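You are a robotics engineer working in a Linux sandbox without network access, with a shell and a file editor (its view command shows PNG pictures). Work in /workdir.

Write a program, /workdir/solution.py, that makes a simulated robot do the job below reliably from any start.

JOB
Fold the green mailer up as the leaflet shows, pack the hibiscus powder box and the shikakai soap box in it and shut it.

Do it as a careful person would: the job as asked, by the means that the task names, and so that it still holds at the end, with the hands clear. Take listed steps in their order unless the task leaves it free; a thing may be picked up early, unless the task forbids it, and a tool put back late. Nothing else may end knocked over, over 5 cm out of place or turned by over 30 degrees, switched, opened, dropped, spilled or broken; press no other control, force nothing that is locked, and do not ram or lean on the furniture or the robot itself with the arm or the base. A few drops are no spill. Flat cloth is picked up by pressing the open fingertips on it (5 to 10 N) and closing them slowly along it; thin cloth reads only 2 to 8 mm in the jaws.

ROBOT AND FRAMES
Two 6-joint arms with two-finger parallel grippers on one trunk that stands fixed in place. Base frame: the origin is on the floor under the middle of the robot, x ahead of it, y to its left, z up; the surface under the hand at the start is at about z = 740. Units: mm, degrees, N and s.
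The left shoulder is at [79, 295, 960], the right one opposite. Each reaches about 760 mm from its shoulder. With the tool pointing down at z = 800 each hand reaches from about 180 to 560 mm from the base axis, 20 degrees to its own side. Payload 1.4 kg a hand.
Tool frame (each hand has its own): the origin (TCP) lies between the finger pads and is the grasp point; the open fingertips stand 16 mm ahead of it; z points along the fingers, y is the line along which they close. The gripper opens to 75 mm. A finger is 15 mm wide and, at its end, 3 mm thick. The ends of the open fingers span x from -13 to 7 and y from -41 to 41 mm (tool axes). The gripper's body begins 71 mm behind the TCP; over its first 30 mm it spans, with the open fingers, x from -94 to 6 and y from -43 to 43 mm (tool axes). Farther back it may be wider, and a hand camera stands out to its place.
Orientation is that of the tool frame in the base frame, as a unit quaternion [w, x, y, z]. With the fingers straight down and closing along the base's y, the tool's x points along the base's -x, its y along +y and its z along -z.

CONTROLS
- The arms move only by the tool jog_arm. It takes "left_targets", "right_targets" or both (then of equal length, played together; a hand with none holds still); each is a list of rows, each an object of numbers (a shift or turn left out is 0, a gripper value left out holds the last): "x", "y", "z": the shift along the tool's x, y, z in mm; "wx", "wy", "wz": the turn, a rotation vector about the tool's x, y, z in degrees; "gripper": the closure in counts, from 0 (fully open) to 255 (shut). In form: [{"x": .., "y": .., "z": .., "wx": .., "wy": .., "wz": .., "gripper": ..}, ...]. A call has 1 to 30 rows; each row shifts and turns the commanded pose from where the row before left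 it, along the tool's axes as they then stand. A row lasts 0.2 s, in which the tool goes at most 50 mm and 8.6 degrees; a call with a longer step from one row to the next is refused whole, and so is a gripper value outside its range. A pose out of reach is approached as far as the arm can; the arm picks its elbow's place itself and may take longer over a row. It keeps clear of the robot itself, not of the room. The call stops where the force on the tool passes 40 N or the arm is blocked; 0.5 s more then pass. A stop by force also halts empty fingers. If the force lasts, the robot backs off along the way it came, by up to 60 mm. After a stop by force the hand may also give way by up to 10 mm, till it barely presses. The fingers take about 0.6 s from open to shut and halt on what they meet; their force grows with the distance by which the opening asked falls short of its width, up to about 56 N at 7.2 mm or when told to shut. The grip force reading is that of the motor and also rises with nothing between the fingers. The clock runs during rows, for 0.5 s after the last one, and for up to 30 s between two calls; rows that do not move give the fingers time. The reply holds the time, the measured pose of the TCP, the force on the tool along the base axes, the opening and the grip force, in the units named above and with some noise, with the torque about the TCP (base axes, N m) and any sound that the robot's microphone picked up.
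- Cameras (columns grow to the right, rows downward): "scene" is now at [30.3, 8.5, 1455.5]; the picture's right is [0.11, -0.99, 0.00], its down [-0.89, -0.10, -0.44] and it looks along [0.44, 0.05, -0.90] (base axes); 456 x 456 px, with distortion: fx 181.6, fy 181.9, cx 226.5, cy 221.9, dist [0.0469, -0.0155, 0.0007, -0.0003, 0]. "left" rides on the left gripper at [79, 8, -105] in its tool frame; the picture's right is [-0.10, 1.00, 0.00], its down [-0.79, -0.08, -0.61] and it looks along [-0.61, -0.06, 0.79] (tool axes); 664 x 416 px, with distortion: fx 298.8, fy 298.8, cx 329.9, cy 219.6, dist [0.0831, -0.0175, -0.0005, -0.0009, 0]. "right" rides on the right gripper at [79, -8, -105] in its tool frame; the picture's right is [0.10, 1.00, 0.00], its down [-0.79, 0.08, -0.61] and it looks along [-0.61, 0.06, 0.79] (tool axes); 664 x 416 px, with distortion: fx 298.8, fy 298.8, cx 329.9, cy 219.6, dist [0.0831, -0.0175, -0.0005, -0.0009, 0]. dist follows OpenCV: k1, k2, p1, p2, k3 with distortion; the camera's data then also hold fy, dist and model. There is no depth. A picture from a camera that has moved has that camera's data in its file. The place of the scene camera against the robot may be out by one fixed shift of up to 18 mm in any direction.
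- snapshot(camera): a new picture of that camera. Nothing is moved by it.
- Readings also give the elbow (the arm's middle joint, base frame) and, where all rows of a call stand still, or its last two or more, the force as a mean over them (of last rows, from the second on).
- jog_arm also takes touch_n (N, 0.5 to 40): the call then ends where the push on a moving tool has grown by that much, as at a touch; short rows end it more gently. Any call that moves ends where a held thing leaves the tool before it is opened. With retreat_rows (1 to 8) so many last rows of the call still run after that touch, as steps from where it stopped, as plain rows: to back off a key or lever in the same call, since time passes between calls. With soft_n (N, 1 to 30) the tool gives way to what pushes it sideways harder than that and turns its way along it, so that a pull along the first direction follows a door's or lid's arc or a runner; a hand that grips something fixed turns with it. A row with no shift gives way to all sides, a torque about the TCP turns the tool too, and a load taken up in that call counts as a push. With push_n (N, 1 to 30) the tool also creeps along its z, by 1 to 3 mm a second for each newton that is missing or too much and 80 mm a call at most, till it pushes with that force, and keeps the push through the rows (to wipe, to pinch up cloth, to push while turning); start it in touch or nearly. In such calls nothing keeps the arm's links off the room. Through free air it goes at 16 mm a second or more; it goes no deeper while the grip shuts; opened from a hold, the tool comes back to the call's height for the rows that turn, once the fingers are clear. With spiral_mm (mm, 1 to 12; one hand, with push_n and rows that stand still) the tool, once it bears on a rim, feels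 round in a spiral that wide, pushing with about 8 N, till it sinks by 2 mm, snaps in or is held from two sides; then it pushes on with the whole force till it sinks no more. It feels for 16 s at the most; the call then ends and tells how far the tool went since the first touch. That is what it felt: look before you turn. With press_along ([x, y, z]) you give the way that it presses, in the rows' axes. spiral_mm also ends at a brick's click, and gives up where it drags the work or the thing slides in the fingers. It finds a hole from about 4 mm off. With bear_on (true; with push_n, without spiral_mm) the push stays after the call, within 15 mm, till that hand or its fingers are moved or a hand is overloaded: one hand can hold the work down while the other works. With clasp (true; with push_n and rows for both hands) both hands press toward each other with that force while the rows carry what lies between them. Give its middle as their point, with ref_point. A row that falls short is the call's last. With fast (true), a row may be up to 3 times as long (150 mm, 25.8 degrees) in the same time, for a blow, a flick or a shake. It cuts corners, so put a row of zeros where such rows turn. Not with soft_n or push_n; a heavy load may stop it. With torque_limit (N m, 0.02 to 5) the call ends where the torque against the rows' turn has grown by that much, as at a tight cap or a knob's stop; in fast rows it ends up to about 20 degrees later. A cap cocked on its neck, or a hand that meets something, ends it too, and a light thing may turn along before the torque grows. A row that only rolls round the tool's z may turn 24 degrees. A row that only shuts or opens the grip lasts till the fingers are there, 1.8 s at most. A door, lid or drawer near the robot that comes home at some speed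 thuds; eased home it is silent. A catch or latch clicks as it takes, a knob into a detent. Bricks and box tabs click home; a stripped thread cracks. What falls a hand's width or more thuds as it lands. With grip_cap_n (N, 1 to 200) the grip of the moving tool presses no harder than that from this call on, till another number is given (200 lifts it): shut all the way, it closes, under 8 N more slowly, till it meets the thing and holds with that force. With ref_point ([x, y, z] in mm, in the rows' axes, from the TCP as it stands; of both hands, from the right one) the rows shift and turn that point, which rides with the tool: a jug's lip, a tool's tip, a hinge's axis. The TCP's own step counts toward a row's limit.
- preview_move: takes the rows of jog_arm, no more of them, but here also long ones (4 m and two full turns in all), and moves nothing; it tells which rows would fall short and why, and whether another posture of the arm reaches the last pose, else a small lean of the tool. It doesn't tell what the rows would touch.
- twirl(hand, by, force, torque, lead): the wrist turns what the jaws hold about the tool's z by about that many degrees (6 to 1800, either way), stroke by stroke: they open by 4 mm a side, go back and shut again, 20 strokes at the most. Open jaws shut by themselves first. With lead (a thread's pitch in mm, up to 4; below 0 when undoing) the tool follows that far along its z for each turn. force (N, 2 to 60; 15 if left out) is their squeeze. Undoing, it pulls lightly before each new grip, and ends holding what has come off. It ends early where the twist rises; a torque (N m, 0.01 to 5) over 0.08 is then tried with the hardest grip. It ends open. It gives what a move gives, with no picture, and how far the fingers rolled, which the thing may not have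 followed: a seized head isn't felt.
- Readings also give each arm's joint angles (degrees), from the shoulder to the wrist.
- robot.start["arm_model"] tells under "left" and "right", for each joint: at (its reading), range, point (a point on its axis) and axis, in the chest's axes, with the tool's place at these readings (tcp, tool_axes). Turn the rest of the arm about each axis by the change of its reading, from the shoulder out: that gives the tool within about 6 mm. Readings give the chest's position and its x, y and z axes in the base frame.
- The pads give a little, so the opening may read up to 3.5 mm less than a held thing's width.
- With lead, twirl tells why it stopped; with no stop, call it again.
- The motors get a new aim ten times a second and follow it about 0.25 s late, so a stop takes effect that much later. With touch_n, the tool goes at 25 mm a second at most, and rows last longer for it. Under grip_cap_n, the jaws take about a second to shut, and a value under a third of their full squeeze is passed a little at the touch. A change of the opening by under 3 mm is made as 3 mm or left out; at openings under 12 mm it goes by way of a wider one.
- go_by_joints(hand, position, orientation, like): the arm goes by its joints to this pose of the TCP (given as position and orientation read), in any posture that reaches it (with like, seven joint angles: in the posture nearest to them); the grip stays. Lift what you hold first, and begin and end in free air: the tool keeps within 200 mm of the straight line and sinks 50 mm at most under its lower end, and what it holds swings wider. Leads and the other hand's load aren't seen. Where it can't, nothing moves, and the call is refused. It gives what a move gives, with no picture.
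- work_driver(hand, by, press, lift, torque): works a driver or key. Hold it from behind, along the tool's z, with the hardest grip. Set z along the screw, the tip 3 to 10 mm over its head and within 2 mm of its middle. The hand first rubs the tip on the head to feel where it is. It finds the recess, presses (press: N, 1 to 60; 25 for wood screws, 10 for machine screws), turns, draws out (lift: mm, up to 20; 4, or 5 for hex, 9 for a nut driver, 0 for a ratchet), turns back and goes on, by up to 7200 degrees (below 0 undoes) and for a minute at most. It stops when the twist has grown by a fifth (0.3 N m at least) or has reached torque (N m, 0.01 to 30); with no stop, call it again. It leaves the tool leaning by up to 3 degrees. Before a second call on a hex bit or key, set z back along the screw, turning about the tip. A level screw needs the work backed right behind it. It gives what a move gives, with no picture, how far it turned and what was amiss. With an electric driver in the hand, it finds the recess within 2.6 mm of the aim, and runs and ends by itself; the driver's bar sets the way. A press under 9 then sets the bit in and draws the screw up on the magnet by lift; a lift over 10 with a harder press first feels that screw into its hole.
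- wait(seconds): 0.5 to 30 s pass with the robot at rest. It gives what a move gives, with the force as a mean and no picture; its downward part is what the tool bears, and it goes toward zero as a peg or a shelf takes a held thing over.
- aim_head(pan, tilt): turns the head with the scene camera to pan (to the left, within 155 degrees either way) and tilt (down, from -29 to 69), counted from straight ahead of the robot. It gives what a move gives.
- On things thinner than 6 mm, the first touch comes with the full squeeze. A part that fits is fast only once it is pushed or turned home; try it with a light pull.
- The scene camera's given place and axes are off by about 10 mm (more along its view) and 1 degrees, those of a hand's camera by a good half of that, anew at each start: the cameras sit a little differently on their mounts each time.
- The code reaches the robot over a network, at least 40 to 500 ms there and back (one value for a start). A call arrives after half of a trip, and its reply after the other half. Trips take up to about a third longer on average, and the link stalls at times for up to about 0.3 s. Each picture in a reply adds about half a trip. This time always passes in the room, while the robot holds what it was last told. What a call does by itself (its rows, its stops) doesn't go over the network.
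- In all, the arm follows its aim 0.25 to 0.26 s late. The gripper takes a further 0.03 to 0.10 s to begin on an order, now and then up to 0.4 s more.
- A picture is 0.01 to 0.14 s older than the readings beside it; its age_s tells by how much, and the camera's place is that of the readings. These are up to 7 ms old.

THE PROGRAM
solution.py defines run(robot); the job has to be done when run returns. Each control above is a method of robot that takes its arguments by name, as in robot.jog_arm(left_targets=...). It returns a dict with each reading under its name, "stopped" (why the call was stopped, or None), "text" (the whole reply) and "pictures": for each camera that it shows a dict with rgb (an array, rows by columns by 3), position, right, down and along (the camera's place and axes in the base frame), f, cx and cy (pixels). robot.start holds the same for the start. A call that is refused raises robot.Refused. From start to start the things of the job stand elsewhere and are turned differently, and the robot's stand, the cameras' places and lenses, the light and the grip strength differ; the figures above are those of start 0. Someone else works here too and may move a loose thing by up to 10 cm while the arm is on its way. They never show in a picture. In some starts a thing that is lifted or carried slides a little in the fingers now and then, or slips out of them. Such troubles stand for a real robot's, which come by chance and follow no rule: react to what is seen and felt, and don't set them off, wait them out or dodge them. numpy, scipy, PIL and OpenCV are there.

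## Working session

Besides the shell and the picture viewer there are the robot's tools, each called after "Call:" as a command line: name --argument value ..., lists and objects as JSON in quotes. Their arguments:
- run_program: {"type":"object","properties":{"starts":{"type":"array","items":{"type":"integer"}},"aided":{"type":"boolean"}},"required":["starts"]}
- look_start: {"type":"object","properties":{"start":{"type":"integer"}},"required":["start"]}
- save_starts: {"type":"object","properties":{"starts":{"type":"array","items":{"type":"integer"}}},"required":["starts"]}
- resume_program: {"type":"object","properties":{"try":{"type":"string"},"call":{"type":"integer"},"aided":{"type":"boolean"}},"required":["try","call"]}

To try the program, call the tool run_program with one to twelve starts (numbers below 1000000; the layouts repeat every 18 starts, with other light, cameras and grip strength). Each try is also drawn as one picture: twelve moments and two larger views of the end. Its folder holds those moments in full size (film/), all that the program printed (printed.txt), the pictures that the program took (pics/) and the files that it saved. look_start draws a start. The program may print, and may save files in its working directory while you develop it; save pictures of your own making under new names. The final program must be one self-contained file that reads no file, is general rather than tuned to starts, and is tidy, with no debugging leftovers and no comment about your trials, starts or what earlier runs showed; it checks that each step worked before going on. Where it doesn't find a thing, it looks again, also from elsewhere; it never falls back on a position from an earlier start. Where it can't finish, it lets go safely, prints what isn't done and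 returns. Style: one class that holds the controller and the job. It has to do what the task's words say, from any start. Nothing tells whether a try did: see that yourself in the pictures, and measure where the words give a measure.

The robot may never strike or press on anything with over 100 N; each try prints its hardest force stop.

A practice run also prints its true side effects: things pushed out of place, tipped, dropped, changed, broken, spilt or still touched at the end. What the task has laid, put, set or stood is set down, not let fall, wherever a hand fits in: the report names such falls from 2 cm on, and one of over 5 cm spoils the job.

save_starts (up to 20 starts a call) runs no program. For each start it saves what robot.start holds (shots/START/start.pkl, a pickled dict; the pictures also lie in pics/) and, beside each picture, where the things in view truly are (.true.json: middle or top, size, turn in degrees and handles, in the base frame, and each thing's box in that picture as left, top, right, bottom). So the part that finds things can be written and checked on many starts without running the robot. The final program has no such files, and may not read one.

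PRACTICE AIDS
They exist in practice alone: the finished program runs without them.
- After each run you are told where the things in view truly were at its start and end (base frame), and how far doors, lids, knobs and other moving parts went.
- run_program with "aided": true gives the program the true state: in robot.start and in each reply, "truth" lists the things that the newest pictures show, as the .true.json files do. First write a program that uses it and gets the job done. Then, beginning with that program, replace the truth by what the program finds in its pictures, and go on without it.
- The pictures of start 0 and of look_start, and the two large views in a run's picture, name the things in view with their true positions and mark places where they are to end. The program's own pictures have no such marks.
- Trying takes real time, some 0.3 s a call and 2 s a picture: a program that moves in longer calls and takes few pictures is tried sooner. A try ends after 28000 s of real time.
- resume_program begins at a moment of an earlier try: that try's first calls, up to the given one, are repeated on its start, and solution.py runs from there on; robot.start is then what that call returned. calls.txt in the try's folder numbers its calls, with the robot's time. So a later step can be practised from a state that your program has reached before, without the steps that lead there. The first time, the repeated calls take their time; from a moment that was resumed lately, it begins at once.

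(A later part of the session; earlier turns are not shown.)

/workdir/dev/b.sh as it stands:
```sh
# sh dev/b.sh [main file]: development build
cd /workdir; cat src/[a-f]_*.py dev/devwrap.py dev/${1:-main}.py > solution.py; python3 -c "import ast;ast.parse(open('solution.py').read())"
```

```bash
cd /workdir; cat src/f_folding.py
```

```text
    # -------------------------------------------------------------------------------- folding

    def pry(self, name, hinge, out, length, tool, tilts, dwell):
        """Lifts a flat panel a little, so that a finger fits under it.

        One fingertip holds the card down just past the hinge, the other catches the panel's edge, and
        the hand tips over the first.
        """
        hand, axis, outer = self.worker, np.cross(out, Z), np.sign(tool[:, 1] @ out)
        hinge, wide = np.r_[hinge, CARD], length + 9

        def on(place, width, tilt=-2.5, force=0 * Z, share=0.33, **more):
            """The inner fingertip at a place; the outer one bears a share of the force."""
            return Way(place, spin(axis, tilt) @ tool, force, low_corner(tool, -outer * width / 2),
                       torque=np.cross(share * width * out, force), **more)

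        self.approach(hand, on(hinge + 50 * Z, wide, opening=wide))
        for shift in (0, -5, 5):
            place = hinge + shift * out
            self.move(hand, on(place + 9 * Z, wide, opening=wide), cap=200)
            self.settle(hand)
            self.move(hand, on(place - 4 * Z, wide), on(place, wide, force=-19 * Z), step=6)
            self.move(hand, *[on(place, length - 3, force=-19 * Z - out, opening=length - 5)] * 5, cap=22)
            self.grip(hand, length - 14, rows=4, cap=10)
            width = self.opening(hand, length - 3)
            if length - 12 < width < length + 1:
                break
            self.move(hand, on(place, width), on(place + 16 * Z, width), step=8)
        else:
            raise Setback('the edge of the card could not be caught')
        pivot = hinge + out * (length + 1.5 - width)
        for tilt in tilts:
            self.move(hand, on(pivot, width, tilt - 2.5, -17 * Z, 0, opening=length - 20, folds={name: tilt}), turn=2)
            if self.reading[hand + '_gripper_force'] < 2.5 and self.script is None:
                break
        else:
            self.dwell(dwell)
        self.grip(hand, FULL_OPENING, rows=2)
        tipped = spin(axis, tilt - 2.5)
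        self.move(hand, on(pivot + tipped @ (8 * Z + 3 * out), width, tilt - 2.5, folds={name: 10}),
                  on(pivot + tipped @ (25 * Z + 8 * out) + 20 * Z, width, tilt - 2.5))
        self.look(hand)

    def take_edge(self, name, hinge, out, length, tool, rise):
        """Pinches a panel that has risen by some degrees, with a tool that would stand upright at 90.

        A low one is first scooped up to 25 degrees. Gives its angle and the pinch's distance from the hinge.
        """
        hand, axis, hinge = self.worker, np.cross(out, Z), np.r_[hinge, CARD / 2]
        angle, depth = max(rise, 25), min(23, (length * cos_sin(rise)[1] - CARD) / cos_sin(25)[1])
        raised, tool = spin(axis, angle), spin(axis, angle - 90) @ tool
        point = low_corner(tool, -15 * np.sign(tool[:, 1] @ raised[:, 2]))
        if rise < 20:
            edge = hinge + out * length * cos_sin(rise)[0]
            self.approach(hand, Way(edge + 8 * out + 50 * Z, tool, point=point, opening=30),
                          Way(edge + 8 * out + 6 * Z, tool, point=point))
            self.move(hand, Way(edge + 8 * out, tool, -1.5 * Z, point),
                      Way(edge - out * (depth + 2), tool, -Z - out, point), step=6)
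        else:
            clear = hinge + spin(axis, rise) @ (out * (length + 12) - 11 * Z)
            self.approach(hand, Way(clear + 25 * (out + Z), tool, point=point, opening=30), Way(clear, tool, point=point))
        inside = hinge + raised @ out * (length - depth)
        self.move(hand, Way(inside - raised @ Z * CARD / 2, tool, point=point, folds={name: angle}), step=6)
        self.pinch(hand, Way(inside, tool, point=point * [1, 0, 1]))
        return angle, length - depth

    def raise_front(self):
        """Folds the front wall well past upright, so that it springs back to stand."""
        hand, hinge, tool = self.worker, np.array([22, -56.5, CARD / 2]), leaning(30)
        if self.fold('front') < 6:
            self.look(hand)
            self.pry('front', hinge[:2], -Y, 63, DOWN, (15, 27), 30)
            self.require(self.fold('front') > 6, 'the front wall did not lift')
        start, radius = self.take_edge('front', hinge[:2], -Y, 63, tool, self.fold('front'))

        def turned_to(angle, effort=0.0, opening=None, radius=radius + 3):
            place = hinge - spin(-X, angle) @ Y * radius
            force = -np.interp(angle, [100, 110], [6, 8]) * effort * Z
            return Way(place, spin(-X, angle - 90) @ tool, force, opening=opening, folds={'front': angle},
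                       torque=np.cross(hinge - place, force) - 260 * effort * X)

        for angles in np.array_split(np.linspace(start + 7, 147, 13), 3):
            self.move(hand, *[turned_to(angle, 1) for angle in angles], turn=4)
        self.check_card(hand)
        self.dwell(30)
        self.move(hand, *[turned_to(86 + 61 * share, share) for share in (0.75, 0.5, 0.25, 0)])
        self.move(hand, turned_to(86, opening=30), turned_to(86), turned_to(86), turned_to(86, radius=115))

    def raise_back(self):
        """Swings the lid, and with it the back wall, up by a wing while the helper holds the blank down."""
        hand, helper, out = self.worker, self.helper, np.array(cos_sin(-25))
        at, flat = np.array([136, 178]) - 16 * out, self.fold('back') < 30

        def scooping(depth, angle, off, opening=None):
            return astride('wingR', {'wingR': angle}, at + (16 - depth) * out, -25, 27 - angle, off, opening=opening)

        def swung(back, wing, azimuth, force=0, opening=None, away=0):
            way = astride('wingR', {'back': back, 'wingR': wing}, at + away * np.array(cos_sin(azimuth)), azimuth,
                          force=-force * Z, point=TIP / 2, opening=opening)
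            return way._replace(tool=astride('wingR', {'back': min(back, 78 + 0.4 * back), 'wingR': wing}, at, azimuth).tool)

        if flat:
            if self.fold('wingR') < 5:
                self.look(hand)
                self.pry('wingR', (82, 186), X, 54, leaning(30, 90), (15, 25, 31), 5)
                self.require(self.fold('wingR') > 5, 'the wing did not lift')
            self.hold_down((-45, 20), spin(X, 20) @ leaning(20) @ spin(Z, -10))
            self.look(hand)
            rise = self.fold('wingR')
            near = scooping(-10, rise, 6, 22)
            self.approach(hand, near._replace(place=near.place + 50 * Z), near)
            self.move(hand, scooping(9, rise, 7), step=6)
            self.move(hand, scooping(11, 27, 9), scooping(24, 27, 8), step=8)
            self.pinch(hand, scooping(24, 27, 0), cap=10)
            self.move(hand, swung(15, 27, -22), swung(30, 25, -10), swung(45, 22, 3), swung(60, 18, 15),
                      swung(75, 12, 25), swung(90, 5, 28, 1), swung(92, 5, 28, 5), step=14, turn=6)
            self.check_card(hand)
            self.lift_off(helper, 30)
            self.hold_down((-200, 0), leaning(35))
        else:
            self.hold_down((-200, 0), leaning(35))
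            folds = self.fold('back'), self.fold('wingR'), 28
            self.approach(hand, swung(*folds, opening=40, away=70), swung(*folds, away=45))
            self.move(hand, swung(*folds), step=10)
            self.pinch(hand, swung(*folds), cap=10)
        self.move(hand, swung(105, 0, 28, 4), swung(120, -5, 26, 4), swung(135, -10, 24, 4), swung(145, -10, 22, 4),
                  swung(156, -10, 22, 4), step=10, turn=6)
        self.check_card(hand)
        self.dwell(30)
        self.move(hand, swung(145, -10, 22, 3), swung(120, -5, 26, 2), swung(100, 0, 28), swung(86, 0, 28), step=14)
        self.move(hand, *[swung(84, 0, 28, opening=40)] * 2, swung(84, 0, 28, away=70), cap=200)
        self.lift_off(helper, 70)

    def hold_down(self, at, tool):
        place = np.r_[at, CARD]
        self.approach(self.helper, Way(place + 65 * Z, tool, opening=0), Way(place + 11 * Z, tool))
        self.move(self.helper, Way(place - 8 * Z, tool), Way(place, tool, -14 * Z), step=8)
        self.holding.add(self.helper)

    def hold_front(self, force):
        """The helper pins the mailer to the table by its front wall, leaning out of the worker's way."""
        self.take_front(self.helper, -42, leaning(42))
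        height = self.reached(self.helper)[2]
        self.move(self.helper, *[self.front_grip(-42, leaning(42), height, force=f) for f in (force / 2, force)], step=5)
        self.look(self.worker)

    def push_ear(self, wall):
        """Pushes an ear far in from behind with the shut fingers, so that it springs back square."""
        hand, name, back = self.worker, wall + ' earR', wall == 'back'

        def behind(angle, off=7, push=0.0, down=0.0, up=0, wall_angle=None):
            late = np.clip((angle - 50) / 65, 0, 1)
            folds = {wall: wall_angle or (86 - 6 * late if back else 89), name: angle}
            if back:
                at, tool = (131.9, 78.5 + 5 * late), along_side(33 + 30 * late, 23 + 21 * late)
            else:
                at, tool = (126.9, -96.5), along_side(33, 18 - 8 * late)
            return Way(on_card(name, folds, *at, -off) + up * np.array([0.5, 0, 1.2]), tool,
                       push * panel_frames(folds)[name][0][:, 2] - back * down * Z, opening=0, folds={name: angle})

        first = behind(0, 22, wall_angle=self.fold(wall))._replace(folds={})
        self.approach(hand, first._replace(place=first.place + [22, 0, 54]), first)
        self.move(hand, behind(0), behind(15, push=1.5), behind(30, push=1.5), step=8)
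        self.move(hand, *[behind(angle, push=1.5, down=angle / 120) for angle in (45, 60, 75, 90)], step=8, turn=4)
        self.move(hand, *[behind(angle, 5, 1.5, 1) for angle in (105, 120, 135, 150)], step=6, turn=4)
        self.dwell(20)
        self.move(hand, behind(130, push=1, down=1), behind(110, push=0.6, down=1), behind(90, push=0.3), behind(78),
                  behind(75, 16), behind(75, 16, up=50), step=12)
        self.expect({name: 88})

    def fold_ears(self):
        self.hold_front(15)
        for wall in ('back', 'front'):
            if self.fold(wall + ' earR') < EAR_IN:
                self.push_ear(wall)
        self.let_go(self.helper)

    def nudge_back(self):
        """Pushes the lid forward and lets it come back slowly, which leaves the back wall more upright."""
        def behind(angle, off=8, x=105, up=0):
            return Way(on_card('back', {'back': angle}, x, 186, -off) + up * Z, along_side(30, 10), opening=0)

        hand, start = self.worker, self.fold('back')
        self.fly(hand, behind(start, 30, 190, 20))
        self.move(hand, behind(start, 30))
        self.move(hand, behind(start), behind(88), behind(99), step=6)
        self.move(hand, behind(90), behind(83), behind(78), step=4)
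        self.move(hand, behind(78, 20), behind(78, 20, 190, 20))
        self.expect({'back': 84})

    def crease_side(self):
        """Takes a side by its free edge and folds its outer wall, which then stays half way up."""
        hand, rise = self.worker, self.fold('outerR') + self.fold('topR') + self.fold('innerR')
        _, radius = self.take_edge('innerR', (163.1, -5), X, 62.2, along_side(90, 30), rise)

        def bent(angles, force=0.0, opening=None, radius=radius):
            tool, folds = along_side(sum(angles), 30), side_angles(*angles)
            return Way(on_card('innerR', folds, 163.1 + radius, -5), tool, force * spin(-Y, sum(angles)) @ Z,
                       low_corner(tool), opening, folds=folds)

        most, rest = np.array([82, 4, 18]), np.array([40, 0, 5])
        self.move(hand, *[bent((outer, 5, 20), 1.5) for outer in (12, 30, 50, 70)], bent(most, 1.5), turn=4, step=12)
        self.check_card(hand)
        self.dwell(5)
        self.move(hand, *[bent(rest + (most - rest) * share, share) for share in (0.75, 0.5, 0.25, 0)], step=15)
        self.move(hand, bent(rest, opening=30), bent(rest), bent(rest), bent(rest, radius=78), step=10)
        self.look(hand)

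    def roll_side(self):
        """Pushes a side up and rolls it over the ears with one finger, till the jaws straddle the wall.

        A side that is already bent far over is pushed up by its outer wall instead.
        """
        hand, start = self.worker, (self.fold('outerR'), self.fold('topR'), self.fold('innerR'))

        def pushing(angles, tilt, opening, force=(0, 0), radius=40, off=0, panel='innerR'):
            tool, folds, finger = along_side(tilt, 28), side_angles(*angles), -1 if panel == 'innerR' else 1
            point = low_corner(tool, finger * np.sign(tool[0, 1]) * (opening / 2 + 1))
            return Way(on_card(panel, folds, PANELS[panel].hinge[0] + radius, 3, -CARD / 2 - off), tool,
                       np.array([force[0], 0, force[1]]), point, opening, folds=folds)

        def raising(outer, tilt, force=0, off=0):
            return pushing((outer, *start[1:]), tilt, 55, (-force, 0), 48, off, 'outerR')

        def tucking(top, inner):
            reach = 95.5 - on_card('innerR', side_angles(90, top, inner), 207.1, 0, -CARD / 2)[0]
            return pushing((90, top, inner), 90, reach, (0, -3), 44)

        if start[1] + start[2] < 60:
            near = pushing(start, 28, 20, off=22)
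            ways = [pushing(start, 28, 20), pushing(((start[0] + 90) / 2, 5, 18), 45, 40, (-1, 0)),
                    pushing((90, 10, 22), 60, 60, (-2, -1)), pushing((90, 35, 35), 75, 75, (-2, -3)),
                    pushing((90, 55, 45), 88, 75, (-1, -4))]
        else:
            near = raising(start[0], 33, off=18)
            ways = [raising(start[0], 33), raising((start[0] + 90) / 2, 42, 2), raising(90, 52, 4), raising(90, 80, 3)]
        self.approach(hand, near._replace(place=near.place + [25, 0, 40]), near)
        self.move(hand, *ways, step=9, turn=5)
        self.move(hand, *[tucking(*angles) for angles in ((65, 55), (72, 65), (78, 75)) for _ in range(3)], step=5)

    def on_wall(self, opening, height=26, force=0):
        tool = along_side(90, 28)
        return Way(np.array([90.6, 3, height]), tool, -force * Z, low_corner(tool), opening,
                   folds=side_angles(90, 82, 98))

    def seat_side(self):
        """Squeezes the double wall shut and strokes it down till both tabs have clicked.

        The grip is light, for the outer finger has to slide before the inner wall can sink.
        """
        hand, on_wall = self.worker, self.on_wall
        for stroke, squeeze in enumerate((13, 13, 16, 10, 13)):
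            if stroke:
                self.move(hand, *[self.goal[hand]._replace(opening=20)] * 2, on_wall(20, 48), *[on_wall(12, 48)] * 2,
                          on_wall(12), step=8, cap=200)
            self.move(hand, *[on_wall(0)] * 8, cap=200)
            self.require(6 < self.opening(hand, 8.7) < 12, 'the side wall is not in the jaws')
            self.move(hand, *[on_wall(0)] * 6, cap=squeeze)
            start = self.reached(hand)[2]
            for force in (12, 18, 22, 25, 28, 31):
                self.move(hand, *[on_wall(None, start, force)] * 2, step=3)
                if self.reached(hand)[2] < 15:
                    break
            self.move(hand, *[on_wall(None, self.reached(hand)[2] + 4)] * 2, step=6)
            if stroke and self.clicks >= 2:
                break
        self.move(hand, *[self.goal[hand]._replace(opening=26)] * 3, on_wall(26, 110), cap=200)

    def fold_side(self):
        def rise():
            return self.fold('outerR') + self.fold('topR') + self.fold('innerR')

        self.hold_front(18)
        if self.fold('outerR') > STANDING:
            self.clicks = 2
            self.approach(self.worker, self.on_wall(26, 110), self.on_wall(26, 80))
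            self.move(self.worker, self.on_wall(26), step=12)
        else:
            if self.fold('back') < 83:
                self.nudge_back()
            if self.fold('outerR') < 20:
                for _ in range(2):
                    if rise() < 6:
                        self.pry('innerR', (163.1, 0), X, 62.2, leaning(26, 90), (15, 25, 33), 3)
                self.require(5 < rise() < 60, 'the side did not lift')
                self.crease_side()
                self.require(self.fold('outerR') > 20, 'the side did not stay up')
            if self.fold('back') < 83:
                self.nudge_back()
            self.clicks = 0
            self.roll_side()
        self.seat_side()
        if self.clicks >= 2:
            self.clicked.add('R' if self.flip > 0 else 'L')
        self.expect({'back': 89, 'back earR': 90, 'front earR': 90})
        self.let_go(self.helper)

    def locked(self, side):
        """A side that is not held by its tabs springs half way down again."""
        return side in self.clicked and self.angles['outer' + side] > STANDING

    def is_packed(self, name):
        return name in self.packed

    def pack(self, name, slot):
        """Brings a box in under the standing lid and slides it to the back, out of the tuck flap's way."""
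        hand = self.worker

        def at(height, y=3):
            return Way(np.array([slot, y, CARD + height]), leaning(PACKING_LEAN, 90), point=PAD_CENTRE)

        def deliver():
            self.approach(hand, at(130, y=-70), at(105, y=-15), at(90, y=-4))
            self.set_down(hand, name, at, at(10, y=11)._replace(force=Y))
            self.move(hand, at(90, y=-4), at(130, y=-70), step=15)

        if self.script is not None:
            return deliver()
        for _ in range(3):
            self.locate_box(name)
            self.rest(self.helper)
            grips = self.box_grips(name, [hand], [PACKING_LEAN])
            if grips:
                self.transfer(name, grips[0], deliver)
                self.rest(hand)
                return self.spot_boxes(self.view('scene'))
            self.park(name, np.full_like(self.room.things, -100), [hand])
        raise Setback(f'the {name} cannot be gripped')

    def crease_flap(self, name, at, azimuth, most, effort):
        """Pinches a flap of the standing lid and bends it, so that it stays about half way in.

        effort gives the force and the torque for a place of the fingers.
        """
        hand, start, rest = self.worker, self.fold(name), 0.56 * most
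        lid = {'back': self.fold('back'), 'lid': self.fold('lid')}

        def bent(angle, share=0.0, away=0, opening=None):
            way = astride(name, {**lid, name: angle}, at + away * np.array(cos_sin(azimuth)), azimuth, opening=opening)
            force, torque = effort(way.place)
            return way._replace(force=share * force, torque=share * torque)

        self.approach(hand, bent(start, away=62, opening=36), bent(start, away=33))
        self.move(hand, bent(start), step=10)
        self.pinch(hand, bent(start))
        self.move(hand, bent(start + 15, 0.8), *[bent(angle, 1) for angle in np.linspace(start + 25, most, 8)], turn=4)
        self.check_card(hand)
        self.dwell(4)
        self.move(hand, bent((most + rest) / 2, 0.5), bent(rest), bent(rest, opening=36), bent(rest), bent(rest),
                  bent(rest, away=48), turn=5)
        self.look(hand)
        self.require(self.fold(name) > 25, 'a flap did not stay bent')

    def squeeze_flap(self, name, hinge, inward, edge, lean, torque):
        """Folds a half bent flap over with one finger while the other stands behind the lid.

        Stops at 138 degrees and gives the function that makes the ways for further angles.
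        """
        hand, start = self.worker, self.fold(name)
        rotation, origin = panel_frames(self.mirrored(self.angles))['lid']
        cos_lean, sin_lean = cos_sin(lean)
        tool = rotation @ pointing(inward * cos_lean - edge * sin_lean,
                                   (edge * cos_lean + inward * sin_lean) * (1 if name == 'tuck' else -1))

        def squeezed(angle, effort=0.0, gap=1, radius=44, away=0, opening=None):
            c, s = cos_sin(angle)
            height, depth = radius * s - CARD / 2 * c, -radius * c - CARD / 2 * s - 6 * sin_lean - away
            opening = opening or height + CARD / 2 + gap
            return Way(rotation @ (hinge + inward * depth + Z * (height - opening / 2)) + origin, tool,
                       rotation @ (inward * s + Z * max(c, 0)) * effort * torque / radius, opening=opening,
                       folds={name: angle})

        first = min(start, 85)
        self.approach(hand, squeezed(first, gap=10, away=45), squeezed(first, gap=10, away=16))
        self.move(hand, *[squeezed(angle, np.interp(angle, [start, start + 35], [0.1, 0.9]), 10)
                          for angle in np.linspace(first, 90, 5)], step=5)
        self.move(hand, squeezed(102, 1, 8), squeezed(114, 1, 5), squeezed(126, 1), step=4)
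        self.move(hand, *[squeezed(138, 1)] * 3, step=4, cap=20)
        return squeezed

    def fold_wing(self):
        hand = self.worker
        self.hold_front(15)
        if self.fold('wingR') < 35:
            self.crease_flap('wingR', np.array([114, 182]), 35, 102, lambda place: (0 * Z, -190 * Z))
        squeezed = self.squeeze_flap('wingR', np.array([82, 183, 0]), -X, Y, 25, 200)
        self.move(hand, *[squeezed(150, 1, radius=42)] * 2, *[squeezed(153, 1, radius=40)] * 4, step=4)
        self.dwell(25)
        self.move(hand, *[way for way in (squeezed(150, 0.8, radius=42), squeezed(135, 0.6), squeezed(125, 0.4, 4),
                                          squeezed(116, 0.3, opening=54)) for _ in range(2)], step=6, cap=200)
        self.move(hand, squeezed(100, opening=54), squeezed(80, opening=54), step=2)
        self.move(hand, squeezed(80, away=45, opening=54))
        self.expect({'wingR': 92})
        self.let_go(self.helper)

    def shut(self):
        """Lowers the lid with the tuck flap squeezed under it, and lets the flap spring against the front wall.

        The flap is not folded flat, for it is its spring that keeps the lid down.
        """
        hand, helper, hinge, push = self.worker, self.helper, np.array([0, 57, 64.4]), 1.2 * Y - 3 * Z
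        self.hold_front(15)
        if self.fold('tuck') < 30:
            self.crease_flap('tuck', np.array([57, 264.7]), 45, 76,
                             lambda place: (push, 215 * X + np.cross(([0, 57, 174] - place) * (Y + Z), push)))
        held = self.squeeze_flap('tuck', np.array([20, 229.3, 0]), -Y, X, 40, 215)(138)
        start = self.fold('lid')

        def lowered(angle, effort=0.0, opening=None, away=0, up=0, tuck=130):
            tool = spin(X, angle - start) @ held.tool
            place = hinge + spin(X, angle - start) @ (held.place - hinge + up * Y) - away * tool[:, 2]
            force = spin(X, angle) @ [0, -np.interp(angle, [0, 25], [1, 2.8]), -np.interp(angle, [0, 45], [5, 1.5])]
            return Way(place, tool, effort * force, opening=opening, folds={'lid': angle, 'tuck': tuck})

        def on_lid(angle, off=1.5, force=0):
            return Way(hinge + spin(X, angle) @ [-45, off, 75], spin(Y, -35) @ spin(X, 10) @ DOWN, -force * Z,
                       opening=0, folds={'lid': angle})

        self.move(hand, lowered(start, 0.7), step=4)
        self.holding.add(hand)
        self.let_go(helper)
        self.rest(helper)
        for angle in np.linspace(start + 6, 66, 9):
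            self.move(hand, lowered(angle, 1), turn=3)
        self.approach(helper, on_lid(66, 60), on_lid(66, 14))
        self.move(helper, on_lid(66, 0, 3), step=4)
        self.move(hand, *[lowered(66, 0, held.opening + 8, 0, 4)] * 2, lowered(66, 0, None, 25, 4, 110),
                  lowered(66, 0, None, 50, 4, 103), lowered(66, 0, None, 55, 35, 103), step=6)
        self.move(helper, on_lid(75, 0, 4), on_lid(83, 0, 5), on_lid(90, 0, 7), *[on_lid(92, 0, 12)] * 2, step=4)
        self.dwell(30)
        self.move(helper, on_lid(90, 0, 3), on_lid(88), on_lid(80), step=2)
        self.move(helper, on_lid(80, 60))
        self.expect({'lid': 91, 'tuck': 89})

    # ------------------------------------------------------------------------------- the job

    def stages(self):
        def folded(least, *names):
            return lambda: all(self.angles[name] >= least for name in names)

        def sided(action, flip):
            return Variant(flip, 'right' if flip > 0 else 'left', action)

        sides = (('right', 'R', 1), ('left', 'L', -1))
        return [
            Stage('the front wall is not up', folded(74, 'front'),
                  [Variant(flip, hand, self.raise_front) for flip, hand in product((1, -1), SIDE)]),
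            Stage('the back wall is not up', folded(74, 'back'), [sided(self.raise_back, flip) for flip in (1, -1)]),
            *[Stage(f'the {word} ears are not in', folded(EAR_IN, 'back ear' + side, 'front ear' + side),
                    [sided(self.fold_ears, flip)]) for word, side, flip in sides],
            *[Stage(f'the {word} side is not locked', partial(self.locked, side),
                    [sided(self.fold_side, flip)]) for word, side, flip in sides],
            *[Stage(f'the {name} is not packed', partial(self.is_packed, name),
                    [Variant(1, hand, partial(self.pack, name, slot)) for hand in SIDE])
              for name, slot in zip(BOXES, (30, -32))],
            *[Stage(f'the {word} wing is not in', folded(83, 'wing' + side), [sided(self.fold_wing, flip)])
              for word, side, flip in sides],
            Stage('the lid is not shut', folded(86, 'lid'), [sided(self.shut, flip) for flip in (1, -1)])]

    def attempt(self, stage):
        """Tries a stage till a look shows it done."""
        trouble = 'it did not hold'
        for attempt in range(6):
            try:
                if attempt:
                    self.look()
                if stage.done():
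                    return
                if attempt < 5:
                    self.flip, self.worker, action = self.prepare(stage)
                    self.rest(self.helper)
                    action()
            except Setback as setback:
                trouble = str(setback)
                self.recover()
        raise Setback(trouble)

    def begin(self):
        self.survey()
        self.calibrate()
        self.foresee(self.stages())

    def do(self):
        left = self.stages()
        try:
            self.begin()
            while left:
                self.later_zones.pop(left[0].title, None)
                self.attempt(left[0])
                left.pop(0)
        except Setback as setback:
            print(f'Not finished ({setback}):', '; '.join(stage.title for stage in left))
        self.recover()
```

```bash
cd /workdir; cat src/e_placing.py; cat dev/devwrap.py
```

```text
    # ------------------------------------------------------------------- where to work from

    def rehearse(self, variant, angles=None):
        """The moments that an action would pass, thinned out, and the folds that it would leave."""
        state = dict(vars(self))
        self.goal, self.jaws, self.holding, self.clicked = dict(self.goal), dict(self.jaws), set(), set()
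        self.flip, self.worker, self.angles, self.script = *variant[:2], angles or self.angles, []
        variant.action()
        moments, angles = self.script, self.angles
        vars(self).update(state)
        script, last = [], {}
        for moment in moments:
            before = last.get(moment.hand)
            if (before is None or before.tcp is None or moment.tcp is None or norm(moment.tcp - before.tcp) > 15
                    or abs(moment.tool - before.tool).max() > 0.1 or norm(moment.force - before.force) > 5):
                script.append(moment)
                last[moment.hand] = moment
        return script, angles

    def card_leeway(self, angles, poses):
        """How far the mailer stays from what stands about and from tipping off the table."""
        points = placed(card_samples(angles), poses)
        gap = np.minimum(on_map(self.room.things, points), cuboid_gap(points, TRUNK[:1])).min(-1)
        weight = placed(face_points(angles).mean(0)[None], poses)[..., 0, :]
        return np.minimum(gap + 5, on_map(self.room.support, weight) - 50) / 2

    def leeway(self, script, poses, rigid=ARM_BALLS):
        """What a script has to spare with the mailer at each pose; rigid balls must miss the card."""
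        moves = [moment for moment in script if moment.tcp is not None]
        (yaw, centre), alive = on_table(poses), np.arange(len(poses))
        for moment in moves[::5] + moves[2::5]:
            alive = alive[inverse(moment.hand, centre[alive] + yaw[alive] @ moment.tcp,
                                  yaw[alive] @ moment.tool)[1] > HOPELESS]
        spare, arms = np.full(len(poses), HOPELESS), {}
        spare[alive] = AMPLE
        for moment in script:
            if moment.tcp is None:
                arms.pop(moment.hand, None)
                continue
            q, margin, command = self.postures(moment, poses[alive])
            turn, origin = yaw[alive], centre[alive]
            chain = forward(moment.hand, q)._replace(tcp=origin + turn @ moment.tcp, tool=turn @ moment.tool)
            balls = arms[moment.hand] = arm_balls(chain, moment.opening)
            own, card = (balls[:, :rigid] - origin[:, None]) @ turn, panel_cuboids(panel_frames(moment.angles))
            gaps = [self.room_gap(balls, RADII) - 5, (cuboid_gap(balls, TRUNK) - RADII).min(1) - 3,
                    (np.minimum(cuboid_gap(own, card), own[..., 2]) - RADII[:rigid]).min(1) + 4]
            if len(arms) == 2:
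                gaps += [arm_gap(arms[hand], arms[OTHER[hand]]) - 8 for hand in SIDE]
            if moment.place[2] < 6 or moment.force[2] < -8:
                gaps.append(on_map(self.room.support, origin + turn @ moment.place) - 10)
            least = np.min([spare[alive], margin, joint_margin(command) + 5, *np.array(gaps) / 2], 0)
            spare[alive], keep = np.maximum(least, HOPELESS), least > HOPELESS
            alive, arms = alive[keep], {hand: balls[keep] for hand, balls in arms.items()}
        return spare

    def discomfort(self, script, poses):
        """The cost of doing a script with the mailer at each pose."""
        spare = self.leeway(script, poses.reshape(-1, 3)).reshape(poses.shape[:-1])
        alive = spare > HOPELESS
        for moment in [moment for moment in script if moment.tcp is not None][::12]:
            spare[alive] = np.minimum(spare[alive], self.card_leeway(moment.angles, poses[alive]))
        return np.where(spare > HOPELESS, 40 * (AMPLE - spare) + 60 * np.maximum(3 - spare, 0), 1e4)

    def tolls(self):
        """The cost of taking the mailer, as it is now, one step through each of POSES."""
        toll = 4 + 15 * np.maximum(6 - self.card_leeway(self.angles, POSES), 0)
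        card = depth_inside(discs(card_samples(self.angles), 20))
        for name in set(self.boxes) - self.packed:
            yaw, centre = on_table(POSES)
            toll += 6 * (on_map(card, turned(np.swapaxes(yaw, -1, -2), on_table(self.boxes[name])[1] - centre)) > -40)
        toll[[0, -1]] = toll[:, [0, -1]] = 1e3
        return toll

    def course(self, cost, toll):
        """The cost still to come from each of POSES, and the cheapest chain of poses from here."""
        steps = np.mgrid[-1:2, -1:2, -1:2].transpose(1, 2, 3, 0)
        to_come = cost
        for _ in range(70):
            to_come = np.minimum(cost, grey_erosion(to_come, structure=-3 * norm(steps), mode='wrap') + toll)
        cell = np.int32(np.round((self.pose - POSES[0, 0, 0]) / POSE_STEP))
        cells = [np.r_[np.clip(cell[:2], 1, np.array(cost.shape[:2]) - 2), cell[2]]]
        while len(cells) < 80:
            here, around = tuple(cells[-1] % cost.shape), cells[-1] + steps.reshape(-1, 3)
            if to_come[here] >= cost[here]:
                break
            cells.append(around[np.argmin(to_come[tuple((around % cost.shape).T)] + 3 * norm(steps).ravel())])
        return to_come, np.array([self.pose, *POSES[0, 0, 0] + np.array(cells)[1:] * POSE_STEP])

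    def zone(self, script, pose, path=()):
        """Map of the distance into where the card or the hands' low parts pass at a box's height."""
        points = [placed(card_samples(self.angles), step) for step in path]
        moves = [moment for moment in script if moment.tcp is not None]
        points += [placed(card_samples(moment.angles), pose) for moment in moves[::12]]
        radii = [np.full(len(part), 14) for part in points]
        for moment in moves:
            points.append(self.balls(moment.hand, self.postures(moment, pose)[0], moment.opening))
            radii.append(RADII + 8)
        points, radii = np.concatenate(points), np.concatenate(radii)
        low = points[:, 2] - radii < TABLE + 28
        return depth_inside(discs(points[low], radii[low]))

    def foresee(self, stages):
        """Notes where the stages will probably need room, so that boxes are put out of their way."""
        angles, pose, poses = self.angles, self.pose, POSES[::2, ::2, ::2].reshape(-1, 3)
        for stage in stages:
            scripts, ends = zip(*(self.rehearse(variant, angles) for variant in stage.variants))
            away = norm(np.c_[(poses - pose)[:, :2], 3 * wrap(poses[:, 2] - pose[2])])
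            cost = np.array([self.discomfort(script, poses) for script in scripts]) + 0.3 * away
            variant, best = np.unravel_index(np.argmin(cost), cost.shape)
            angles, pose = ends[variant], poses[best]
            self.later_zones[stage.title] = self.zone(scripts[variant], pose)

    def prepare(self, stage):
        """Moves the mailer, and boxes that are in the way, till a stage can be done; says how."""
        scripts, fields = [self.rehearse(variant)[0] for variant in stage.variants], None
        for attempt in range(18):
            here = [self.discomfort(script, self.pose[None])[0] for script in scripts]
            slack, path = 160 + 15 * attempt, [self.pose]
            if min(here) > slack:
                fields, toll = fields or [self.discomfort(script, POSES) for script in scripts], self.tolls()
                to_come, path = self.course(np.min(fields, 0), toll)
            if len(path) == 1 or min(here) < at_poses(to_come, path[:1])[0] + slack:
                self.require(min(here) < 1e4, 'there is no room to work')
                if not self.clear_boxes(self.zone(scripts[np.argmin(here)], self.pose)):
                    return stage.variants[np.argmin(here)]
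                continue
            best = np.argmin([at_poses(field, path[-1:])[0] for field in fields])
            if self.clear_boxes(self.zone(scripts[best], path[-1], path)):
                continue
            if self.angles['front'] > 60 and self.carry(path):
                self.look()
            else:
                self.drag(to_come, toll)
        raise Setback('the mailer could not be brought into place')

    # ------------------------------------------------------------------------ moving the mailer

    def front_grip(self, x, tool, height, angle=89, force=0, opening=None):
        """Fingers on either face of the standing front wall."""
        return Way(on_card('front', {'front': angle}, x, -56.5 - height + CARD / 2), spin(X, 90 - angle) @ tool,
                   -force * Z, opening=opening)

    def take_front(self, hand, x, tool):
        grip = partial(self.front_grip, x, tool, angle=self.angles['front'])
        self.approach(hand, grip(110, opening=32), grip(76))
        self.move(hand, grip(36), step=10)
        self.pinch(hand, self.front_grip(x, tool, 36)._replace(folds={'front': 89}))

    def let_go(self, hand):
        way = self.goal[hand]._replace(force=0 * Z, folds={})
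        self.move(hand, way, way, way._replace(opening=30), way, way, way._replace(place=way.place + 78 * Z), step=20)

    def carry(self, path):
        """Slides the mailer along as much of a path as one grip on its front wall allows."""
        self.flip, options = 1, []
        for hand in SIDE:
            for heading, lean, x in product((0, 180), (0, 20, 38, -20), (28, -28)):
                tool = leaning(lean, heading)
                reach, hold = ([self.moment(hand, self.front_grip(x, tool, height))] for height in (110, 36))
                spare = np.minimum.accumulate(np.minimum(self.leeway(reach, path, BULKY_BALLS),
                                                         self.leeway(hold, path, BULKY_BALLS)))
                steps = np.sum(spare > 2)
                options.append((steps + 0.2 * spare[steps - 1] - 0.01 * abs(lean), steps, hand, x, tool))
        _, steps, hand, x, tool = max(options, key=lambda option: option[0])
        if steps < 2:
            return False
        self.rest(OTHER[hand])
        self.take_front(hand, x, tool)
        way, rows = self.front_grip(x, tool, 38), []
        for self.pose in np.r_[path[:1], (path[:steps - 2] + path[1:steps - 1] + path[2:steps]) / 3, [path[steps - 1]]]:
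            rows += self.rows_to(hand, rows[-1] if rows else self.aim[hand], way, 14, 3.5)
        self.play(hand, rows)
        self.check_card(hand)
        self.let_go(hand)
        return True

    def plan_drag(self, to_come, toll):
        """The fingertip's pulls on the flat card, best first, each judged with the best one after it."""
        pulls = np.concatenate([length * np.stack(cos_sin(np.arange(0, 360, 22.5)), 1)
                                for length in (20, 45, 80, 130, 200)])
        folded = norm(np.array([on_card(list(PANELS)[panel_at(grab)], self.angles, *grab) for grab in GRABS])
                      - np.c_[GRABS, 0 * GRABS[:, 0]]) > 8
        grabs, pulls = np.repeat(GRABS[~folded], len(pulls), 0), np.tile(pulls, (np.sum(~folded), 1))

        def pulled(poses):
            ends, start = dragged(poses, grabs, pulls)
            tips = np.array([start, start + pulls])
            reach = np.min([norm(tips - base[:2]).max(0) for base in ARM_BASE.values()], 0)
            able = (reach < 540) & np.all((tips[..., 0] > 250) & (on_map(self.room.support, tips) > 25), 0)
            fare = (at_poses(toll, ends) + at_poses(toll, (poses + ends) / 2)) * norm(pulls) / 80
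            return ends, np.where(able, 12 + fare, np.inf)

        ends, fare = pulled(self.pose[None])
        able = np.nonzero(np.isfinite(fare))[0]
        further, second_fare = pulled(ends[able, None])
        stopping, going_on = at_poses(to_come, ends[able]), (at_poses(to_come, further) + second_fare).min(1)
        order = able[np.argsort(fare[able] + np.minimum(stopping, going_on) + 0.3 * stopping)]
        return zip(grabs[order], pulls[order], ends[order])

    def finger_pull(self, start, pull, height):
        """A hand and its lean for drawing a fingertip from start (base frame), and the ways of it."""
        self.flip, options = 1, []
        for hand, lean, roll in product(SIDE, (0, 18, 36, 55), (0, 70, -70)):
            out = start + pull / 2 - ARM_BASE[hand][:2]
            tool = leaning(lean, np.degrees(np.arctan2(out[1], out[0]))) @ spin(Z, roll)
            ways = [Way(*self.from_base(np.r_[at, TABLE + height + up], tool), opening=0)
                    for at, up in ((start, 55), (start, 0), (start + pull, 0), (start + pull, 55))]
            spare = self.leeway([self.moment(hand, way) for way in ways], self.pose[None], BULKY_BALLS)[0]
            options.append((spare - 0.06 * lean - 0.01 * abs(roll), hand, ways))
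        merit, hand, ways = max(options, key=lambda option: option[0])
        return (hand, ways) if merit > 1 else None

    def pull(self, hand, ways, force):
        hover, start, end, _ = ways
        self.approach(hand, hover, start._replace(place=start.place + 9 * Z))
        self.move(hand, start._replace(place=start.place - 6 * Z), start._replace(force=-force * Z), step=10)
        self.move(hand, end._replace(force=force * (0.55 * unit(end.place - start.place) - Z)), step=14)
        self.lift_off(hand, 55)
        self.rest(*SIDE)

    def drag(self, to_come, toll):
        """Draws the flat mailer some way with a fingertip."""
        for grab, pull, end in islice(self.plan_drag(to_come, toll), 40):
            plan = self.finger_pull(placed(np.r_[grab, 0][None], self.pose)[0, :2], pull, CARD / 2)
            if plan:
                if not self.clear_boxes(self.zone([], end, np.linspace(self.pose, end, 8))):
                    self.pull(*plan, 6)
                    self.pose = (self.pose + 3 * end) / 4
                    self.glance()
                return
        raise Setback('the mailer cannot be reached')

    # ------------------------------------------------------------------------- moving the boxes

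    def box_way(self, pose, lean, height, opening=None):
        """Fingers across a box at a pose of the base frame."""
        return Way(*self.from_base(np.r_[pose[:2], TABLE + height], leaning(lean, pose[2])), point=PAD_CENTRE,
                   opening=opening)

    def box_leeway(self, hand, name, poses, lean, roughly=False):
        """What the hand has to spare on a box at each pose."""
        spare, tools = np.full(len(poses), AMPLE), leaning(lean, poses[:, 2])
        for height in (11, 75):
            tcps = on_table(poses)[1] + height * Z - tools @ PAD_CENTRE
            q, margin = readings_for(hand, self.errors[hand], tcps, tools)
            spare = np.minimum(spare, margin)
            if not roughly:
                spare = np.minimum(spare, self.clearance(hand, q, FULL_OPENING, name, table=False) / 2 + 3)
        return spare

    def box_grips(self, name, hands, leans):
        """The ways to take a box, best first: hand, lean and the box's pose as that grip has it."""
        poses = self.boxes[name] + [[0, 0, 0], [0, 0, 180]]
        grips = [(spare - 0.05 * abs(lean), hand, lean, pose) for hand, lean in product(hands, leans)
                 for spare, pose in zip(self.box_leeway(hand, name, poses, lean), poses) if spare > 2.5]
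        return [grip[1:] for grip in sorted(grips, key=lambda grip: -grip[0])]

    def has_box(self, hand, name):
        return abs(self.reading[hand + '_opening'] - BOXES[name][1] + 1) < 6

    def pick(self, hand, name, pose, lean):
        """Takes a box after a last look at it; gives the pose that it had."""
        self.fly(hand, self.box_way(pose, lean, 80, FULL_OPENING))
        found = find_box(self.view(hand), name, self.on_the_table)
        if found and found[1] < 2.5:
            change = found[0] - pose
            change[2] = wrap(2 * change[2]) / 2
            self.boxes[name], pose = found[0], pose + change
            self.require(norm(change) < 20, f'the {name} was moved')
        else:
            self.spot_boxes(self.view('scene'))
            self.require(norm(self.boxes[name][:2] - pose[:2]) < 15, f'the {name} was moved')
        at = partial(self.box_way, pose, lean)
        self.move(hand, at(36))
        self.settle(hand)
        self.move(hand, at(11), step=10)
        self.require(self.reached(hand)[2] < 18, f'the fingers came down on the {name}')
        self.grip(hand, 0, rows=7, cap=18)
        self.require(self.has_box(hand, name), f'the {name} is not in the jaws')
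        tool = leaning(lean, pose[2])
        self.load[hand] = (box_corners(name, pose) - on_table(pose)[1] - 11 * Z) @ tool + PAD_CENTRE
        del self.boxes[name]
        self.move(hand, at(60), step=15)
        return pose

    def set_down(self, hand, name, at, *slide):
        """Lowers a box from 35 mm and lets go; at gives the way for a height, slide what comes between."""
        self.move(hand, at(35), step=12)
        self.settle(hand, 1.5, 2)
        self.require(self.has_box(hand, name), f'the {name} slipped out')
        self.move(hand, at(8), *slide, step=6)
        self.move(hand, self.goal[hand]._replace(force=0 * Z, opening=BOXES[name][1] + 7),
                  *[self.goal[hand]._replace(force=0 * Z)] * 2, at(14), at(65), step=15)
        self.load[hand] = None

    def put(self, hand, name, pose, lean):
        at = partial(self.box_way, pose, lean)
        self.fly(hand, at(60))
        self.set_down(hand, name, at)
        self.boxes[name] = pose

    def transfer(self, name, grip, deliver):
        """Picks a box and delivers it; if that fails with the box in hand, it is put back."""
        self.flip, (hand, lean, pose) = 1, grip
        pose = self.pick(hand, name, pose, lean)
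        try:
            deliver()
        except Setback:
            if self.load[hand] is not None and self.has_box(hand, name):
                self.put(hand, name, pose, lean)
            raise

    def parking_places(self, name, zone):
        """Poses for a box outside a zone, and the cost of each."""
        spots = MAP_POINTS[::4, ::4].reshape(-1, 3)
        card = depth_inside(discs(self.card_points(), 14))
        free = (on_map(self.room.support, spots) > 55) & (on_map(self.room.things, spots) > 65) & (
            on_map(card, spots) < -65)
        for other in set(self.boxes) - self.packed - {name}:
            free &= norm(spots[:, :2] - self.boxes[other][:2]) > 115
        poses = np.array([(x, y, yaw) for x, y, _ in spots[free] for yaw in range(-180, 180, 20)])
        cost = 20 * np.maximum(on_map(zone, poses) + 62, 0) + 0.05 * norm(poses[:, :2] - self.boxes[name][:2])
        for later in self.later_zones.values():
            cost += np.clip(on_map(later, poses) + 85, 0, 40)
        return poses, cost

    def packing_cost(self, name, poses, packers, roughly=False):
        """How hard it would be to take a box for packing from each pose."""
        spare = np.max([self.box_leeway(hand, name, poses + [0, 0, turn], PACKING_LEAN, roughly)
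                        for hand in packers or SIDE for turn in (0, 180)], 0)
        return (40 if packers else 6) * np.clip(10 - spare, 0, 14)

    def park(self, name, zone, packers=()):
        """Puts a box out of a zone, where it can be taken for packing (by one of the packers)."""
        self.locate_box(name)
        self.rest(*SIDE)
        poses, cost = self.parking_places(name, zone)
        rough_cost, options = cost + self.packing_cost(name, poses, packers, roughly=True), []
        for hand, lean, pose in self.box_grips(name, SIDE, (0, 16, 31, 45, -16))[:5]:
            order = np.argsort(rough_cost + 10 * (AMPLE - self.box_leeway(hand, name, poses, lean, roughly=True)))
            best = np.r_[order[:100], order[100:800:7]]
            spare = self.box_leeway(hand, name, poses[best], lean)
            total = cost[best] + self.packing_cost(name, poses[best], packers) + 10 * (AMPLE - spare)
            total[spare < 3] = np.inf
            options.append((total.min() + 10 * len(options), (hand, lean, pose), poses[best[np.argmin(total)]]))
        total, grip, target = min(options, key=lambda option: option[0], default=(np.inf, None, None))
        if np.isfinite(total):
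            self.transfer(name, grip, partial(self.put, grip[0], name, target, grip[1]))
        else:
            self.draw_box(name)

    def draw_box(self, name):
        """Draws a box that cannot be gripped to a freer place, with a fingertip on its top."""
        start = self.boxes[name][:2]
        ends = start + np.concatenate([length * np.stack(cos_sin(np.arange(0, 360, 20)), 1) for length in (40, 80)])
        card = depth_inside(discs(self.card_points(), 14))
        room = np.min([on_map(self.room.support, ends), on_map(self.room.things, ends), -on_map(card, ends)]
                      + [norm(ends - pose[:2]) - 50 for other, pose in self.boxes.items() if other != name], 0)
        stretch = np.min([abs(norm(ends - base[:2]) - 420) for base in ARM_BASE.values()], 0)
        for end in ends[np.argsort(stretch + 4 * np.maximum(80 - room, 0))[:12]]:
            plan = self.finger_pull(start, end - start, BOXES[name][2] - 1)
            if plan:
                self.pull(*plan, 5)
                self.boxes[name] = np.r_[end, self.boxes[name][2]]
                return
        raise Setback(f'the {name} cannot be reached')

    def clear_boxes(self, zone):
        """Parks a box that lies in a zone, and says whether there was one."""
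        for name in sorted(set(self.boxes) - self.packed):
            if on_map(zone, np.r_[box_corners(name, self.boxes[name]), [on_table(self.boxes[name])[1]]]).max() > -4:
                self.park(name, zone)
                return True
        return False


# ======================= development wrapper (not part of the program) =======================
import pickle, time, os, traceback, re
np.set_printoptions(precision=1, suppress=True, linewidth=220)
TN={'front wall':'front','back wall':'back','lid':'lid','tuck flap':'tuck'}
for _a,_b in (('right','R'),('left','L')):
    TN.update({_a+' outer wall':'outer'+_b,_a+' wall top':'top'+_b,_a+' inner wall':'inner'+_b,_a+' back ear':'back ear'+_b,_a+' front ear':'front ear'+_b,_a+' lid wing':'wing'+_b})
def sh(n): return n.replace('back ear','be').replace('front ear','fe').replace('outer','o').replace('inner','i').replace('top','t').replace('wing','w')
def fm(v,d=0): return ','.join(f'%.{d}f'%a for a in v)
class Spy:
    def __init__(s,robot,job): s.r=robot; s.job=job; s.Refused=robot.Refused; s.start=robot.start
    def __getattr__(s,name):
        def f(**kw):
            r=getattr(s.r,name)(**kw); j=s.job; j.calls+=1; j.take_truth(r)
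            odd=[l for l in r['text'].splitlines() if not re.match(r'(time|left_|right_|chest|head pan|left joints|right joints|heard: click|stops so far)',l)]
            if odd and name!='snapshot': j.log('TEXT',' | '.join(odd)[:400])
            if name=='snapshot': j.last_pic=(kw['camera'],r['pictures'][kw['camera']])
            return r
        return f
class Dev(MailerJob):
    def __init__(s,robot):
        s.calls=0; s.tang={}; s.tpose=None; s.tbox={}; s.shown={}; s.t0=time.time(); s.npic=0
        MailerJob.__init__(s,Spy(robot,s))
    def log(s,*a): open('trace.txt','a').write(' '.join(map(str,(s.calls,*a)))+'\n')
    def take_truth(s,r):
        piv={}
        for t in r.get('truth') or []:
            n=TN.get(t['name'][13:])
            if n: s.tang[n]=t['now']; piv[n]=t['pivot']
            if t['name'].endswith(' box'): s.tbox[t['name']]=np.array([*t['centre'],t['yaw'],t.get('tilt',0)])
            if t['name']=='green mailer': s.tpose=np.array([*t['centre'][:2],t['yaw']]); s.tlift=(t['centre'][2]-741,t['tilt'])
    def off(s):
        if s.tpose is None or s.pose is None: return ''
        d=s.tpose-s.pose; return 'mv'+fm([*(spin(Z,-s.pose[2])@[*d[:2],0])[:2]*[s.flip,1],wrap(d[2])*s.flip],1)+(' lift%.0f,%.0f'%s.tlift if max(s.tlift)>1 else '')
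    def play(s,hand,rows,cap=None):
        try: MailerJob.play(s,hand,rows,cap)
        finally:
            if rows and s.pose is not None:
                ch={n:round(a) for n,a in s.tang.items() if abs(a-s.shown.get(n,0))>1.5}; s.shown.update({n:s.tang[n] for n in ch}); r=s.reading; o=f'{hand[0]} n{len(rows)}'
                if hand in s.goal and norm(s.reached(hand)-s.goal[hand].place)<40: o+=f" g{fm(s.goal[hand].place)} e{fm(s.reached(hand)-s.goal[hand].place)} F{fm(spin(Z,-s.pose[2])@r[hand+'_wrist_force']*[s.flip,1,1])} op{r[hand+'_opening']:.1f}/{r[hand+'_gripper_force']:.0f}"
                else: o+=' fly '+fm(r[hand+'_position'])+' e%.0f'%norm(s.measured(hand)[0]-s.aim[hand][0])
                s.log(o,s.off(),' '.join(f'{sh(n)}={a}' for n,a in s.mirrored(ch).items()),'CLICK'*('heard: click' in r['text']),r['stopped'] or '')
    def view(s,camera):
        v=MailerJob.view(s,camera); os.makedirs('v',exist_ok=True)
        pickle.dump(dict(cam=camera,pic=s.last_pic[1],read={k:a for k,a in s.reading.items() if k!='pictures'},x=s.errors,scene=s.scene_camera,pose=s.pose,angles=s.angles,tpose=s.tpose,tang=dict(s.tang),tbox=dict(s.tbox),locked=set(s.clicked)),open(f'v/{s.calls:04d}.pkl','wb')); return v
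    def read_folds(s,views,pose):
        f=MailerJob.read_folds(s,views,pose); s.share=max(f.share,s.share); return f
    def look(s,*hands):
        if s.script is not None: return
        t=time.time(); s.share=0; MailerJob.look(s,*hands)
        s.log('LOOK %.2f %.0fs'%(s.share,time.time()-t),fm(s.pose),s.off(),' '.join(f'{sh(n)}={a:.0f}'+(f'/{s.tang[n]:.0f}' if n in s.tang and abs(s.tang[n]-a)>2 else '') for n,a in s.angles.items() if abs(a)>2 or abs(s.tang.get(n,0))>2))
    def locate_box(s,name):
        MailerJob.locate_box(s,name); s.log('BOX',name[:4],fm(s.boxes[name]),'true',fm(s.tbox.get(name,[])))
    def save(s,name):
        d={k:v for k,v in s.__dict__.items() if k not in('robot','reading','last_pic')}; d['room']=tuple(s.room) if s.room else None; d['goal']={}
        pickle.dump(d,open(f'state_{s.calls}.pkl','wb')); s.log('SAVE',name,'t%.0f real%.0f'%(s.reading['time'],time.time()-s.t0))
    def load_state(s,run,call):
        s.__dict__.update(pickle.load(open(f'/workdir/runs/{run}/state_{call}.pkl','rb'))); s.room=Room(*s.room); s.t0=time.time(); s.clicked=s.__dict__.pop('locked',s.clicked)
    def prepare(s,stage):
        t=time.time(); v=MailerJob.prepare(s,stage); sc=s.rehearse(v)[0]
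        s.log('PREP',stage.title[4:18],fm(s.pose),v.flip,v.worker,'leeway %.0f'%s.leeway(sc,s.pose[None])[0],'%.0fs'%(time.time()-t)); s.save('prepared'); return v
    def course(s,cost,toll):
        tc,path=MailerJob.course(s,cost,toll); s.log('COURSE',fm(path[0]),'->',fm(path[-1]),'cost %.0f togo %.0f'%(at_poses(cost,path[-1:])[0],at_poses(tc,path[:1])[0])); return tc,path
    def attempt(s,stage):
        if s.RESUME and s.FIRST:
            if s.FIRST not in stage.title: return
            s.FIRST=None
        if not stage.done(): s.save(stage.title)
        if s.STOP and s.STOP in stage.title: raise Setback('dev stop')
        MailerJob.attempt(s,stage)
    def call(s,control,**kw):
        try: MailerJob.call(s,control,**kw)
        except Setback as e: s.log('SETBACK',e); raise
    def require(s,c,trouble):
        if s.script is None and not c: s.log('SETBACK',trouble)
        MailerJob.require(s,c,trouble)
    def dwell(s,seconds):
        MailerJob.dwell(s,seconds)
        if s.script is None and s.RESUME and seconds>=20: s.robot.snapshot(camera='scene'); s.log('DWELL',*[f'{sh(n)}={a:.1f}' for n,a in s.mirrored(s.tang).items() if n in('back','lid','tuck','front')])
    def glance(s): MailerJob.glance(s); s.log('GLANCE',fm(s.pose),s.off())
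    def begin(s):
        if s.RESUME:
            s.load_state(*s.RESUME[:2])
            if len(s.RESUME)>2:
                s.calls=s.RESUME[2]; s.aim={h:s.measured(h) for h in SIDE}; s.take_truth(s.reading); s.pose=s.tpose.copy(); s.angles={**s.angles,**s.tang}; s.recover(); s.glance(); s.look()
        else: MailerJob.begin(s); s.log('CAL',fm(s.pose),s.off(),*[fm(e,1) for e in s.errors.values()])
    RESUME=None; STOP=None; FIRST=None
def _logged(n):
    def f(s,*a,**k):
        if s.script is None: s.log('>',n,*[x if isinstance(x,str) else fm(x) for x in a if isinstance(x,str) or isinstance(x,np.ndarray) and x.shape==(3,) and n in('put','pick')])
        return getattr(MailerJob,n)(s,*a,**k)
    return f
for _n in 'pry take_edge hold_down hold_front push_ear nudge_back crease_side roll_side seat_side crease_flap squeeze_flap carry drag park put pick draw_box recover'.split(): setattr(Dev,_n,_logged(_n))
def main(robot,table={},stop=None):
    t=robot.start['time']; Dev.RESUME=None; Dev.STOP=stop
    if t>0: Dev.RESUME,Dev.FIRST,Dev.STOP=table[min(table,key=lambda k:abs(k-t))]
    s=Dev(robot)
    try: s.do()
    except Exception: s.log(traceback.format_exc()); print('CRASH',traceback.format_exc()[-300:])
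    s.log('END real%.0f'%(time.time()-s.t0))
```

```bash
cd /workdir; sh dev/b.sh; cat dev/s.sh; cat dev/ed.py
```

```text
# sh dev/s.sh run_startK [from] [to]: summary ; with F=1 all lines
cd /workdir; awk -v a=${2:-0} -v b=${3:-99999} '$1>=a && $1<=b || !($1 ~ /^[0-9]+$/)' runs/$1/trace.txt | { [ -n "$F" ] && cat || grep -v '^[0-9]* [lr] n'; } | grep -v "TEXT stops so far: [0-9]*\(, the hardest at [0-9]* N\)\?$" | sed -e 's/ oR=90 tR=82 iR=98 beR=90 feR=90/ [R]/; s/ oL=90 tL=82 iL=98 beL=90 feL=90/ [L]/; s/front=/f=/; s/back=/b=/' | cut -c1-${W:-170}
def sub(p,a,b,n=1):
    p='/workdir/'+p; s=open(p).read(); assert s.count(a)>=1,('missing',p,a[:60]); assert n==0 or s.count(a)==n,('count',s.count(a),a[:60]); open(p,'w').write(s.replace(a,b))
def between(p,a,b,new):
    p='/workdir/'+p; s=open(p).read(); i=s.index(a); j=s.index(b,i+1) if b else len(s); open(p,'w').write(s[:i]+new+s[j:])
A,B,C,D,E,F=['src/'+n+'.py' for n in 'a_geometry b_vision c_control d_looking e_placing f_folding'.split()]; W='dev/devwrap.py'
```

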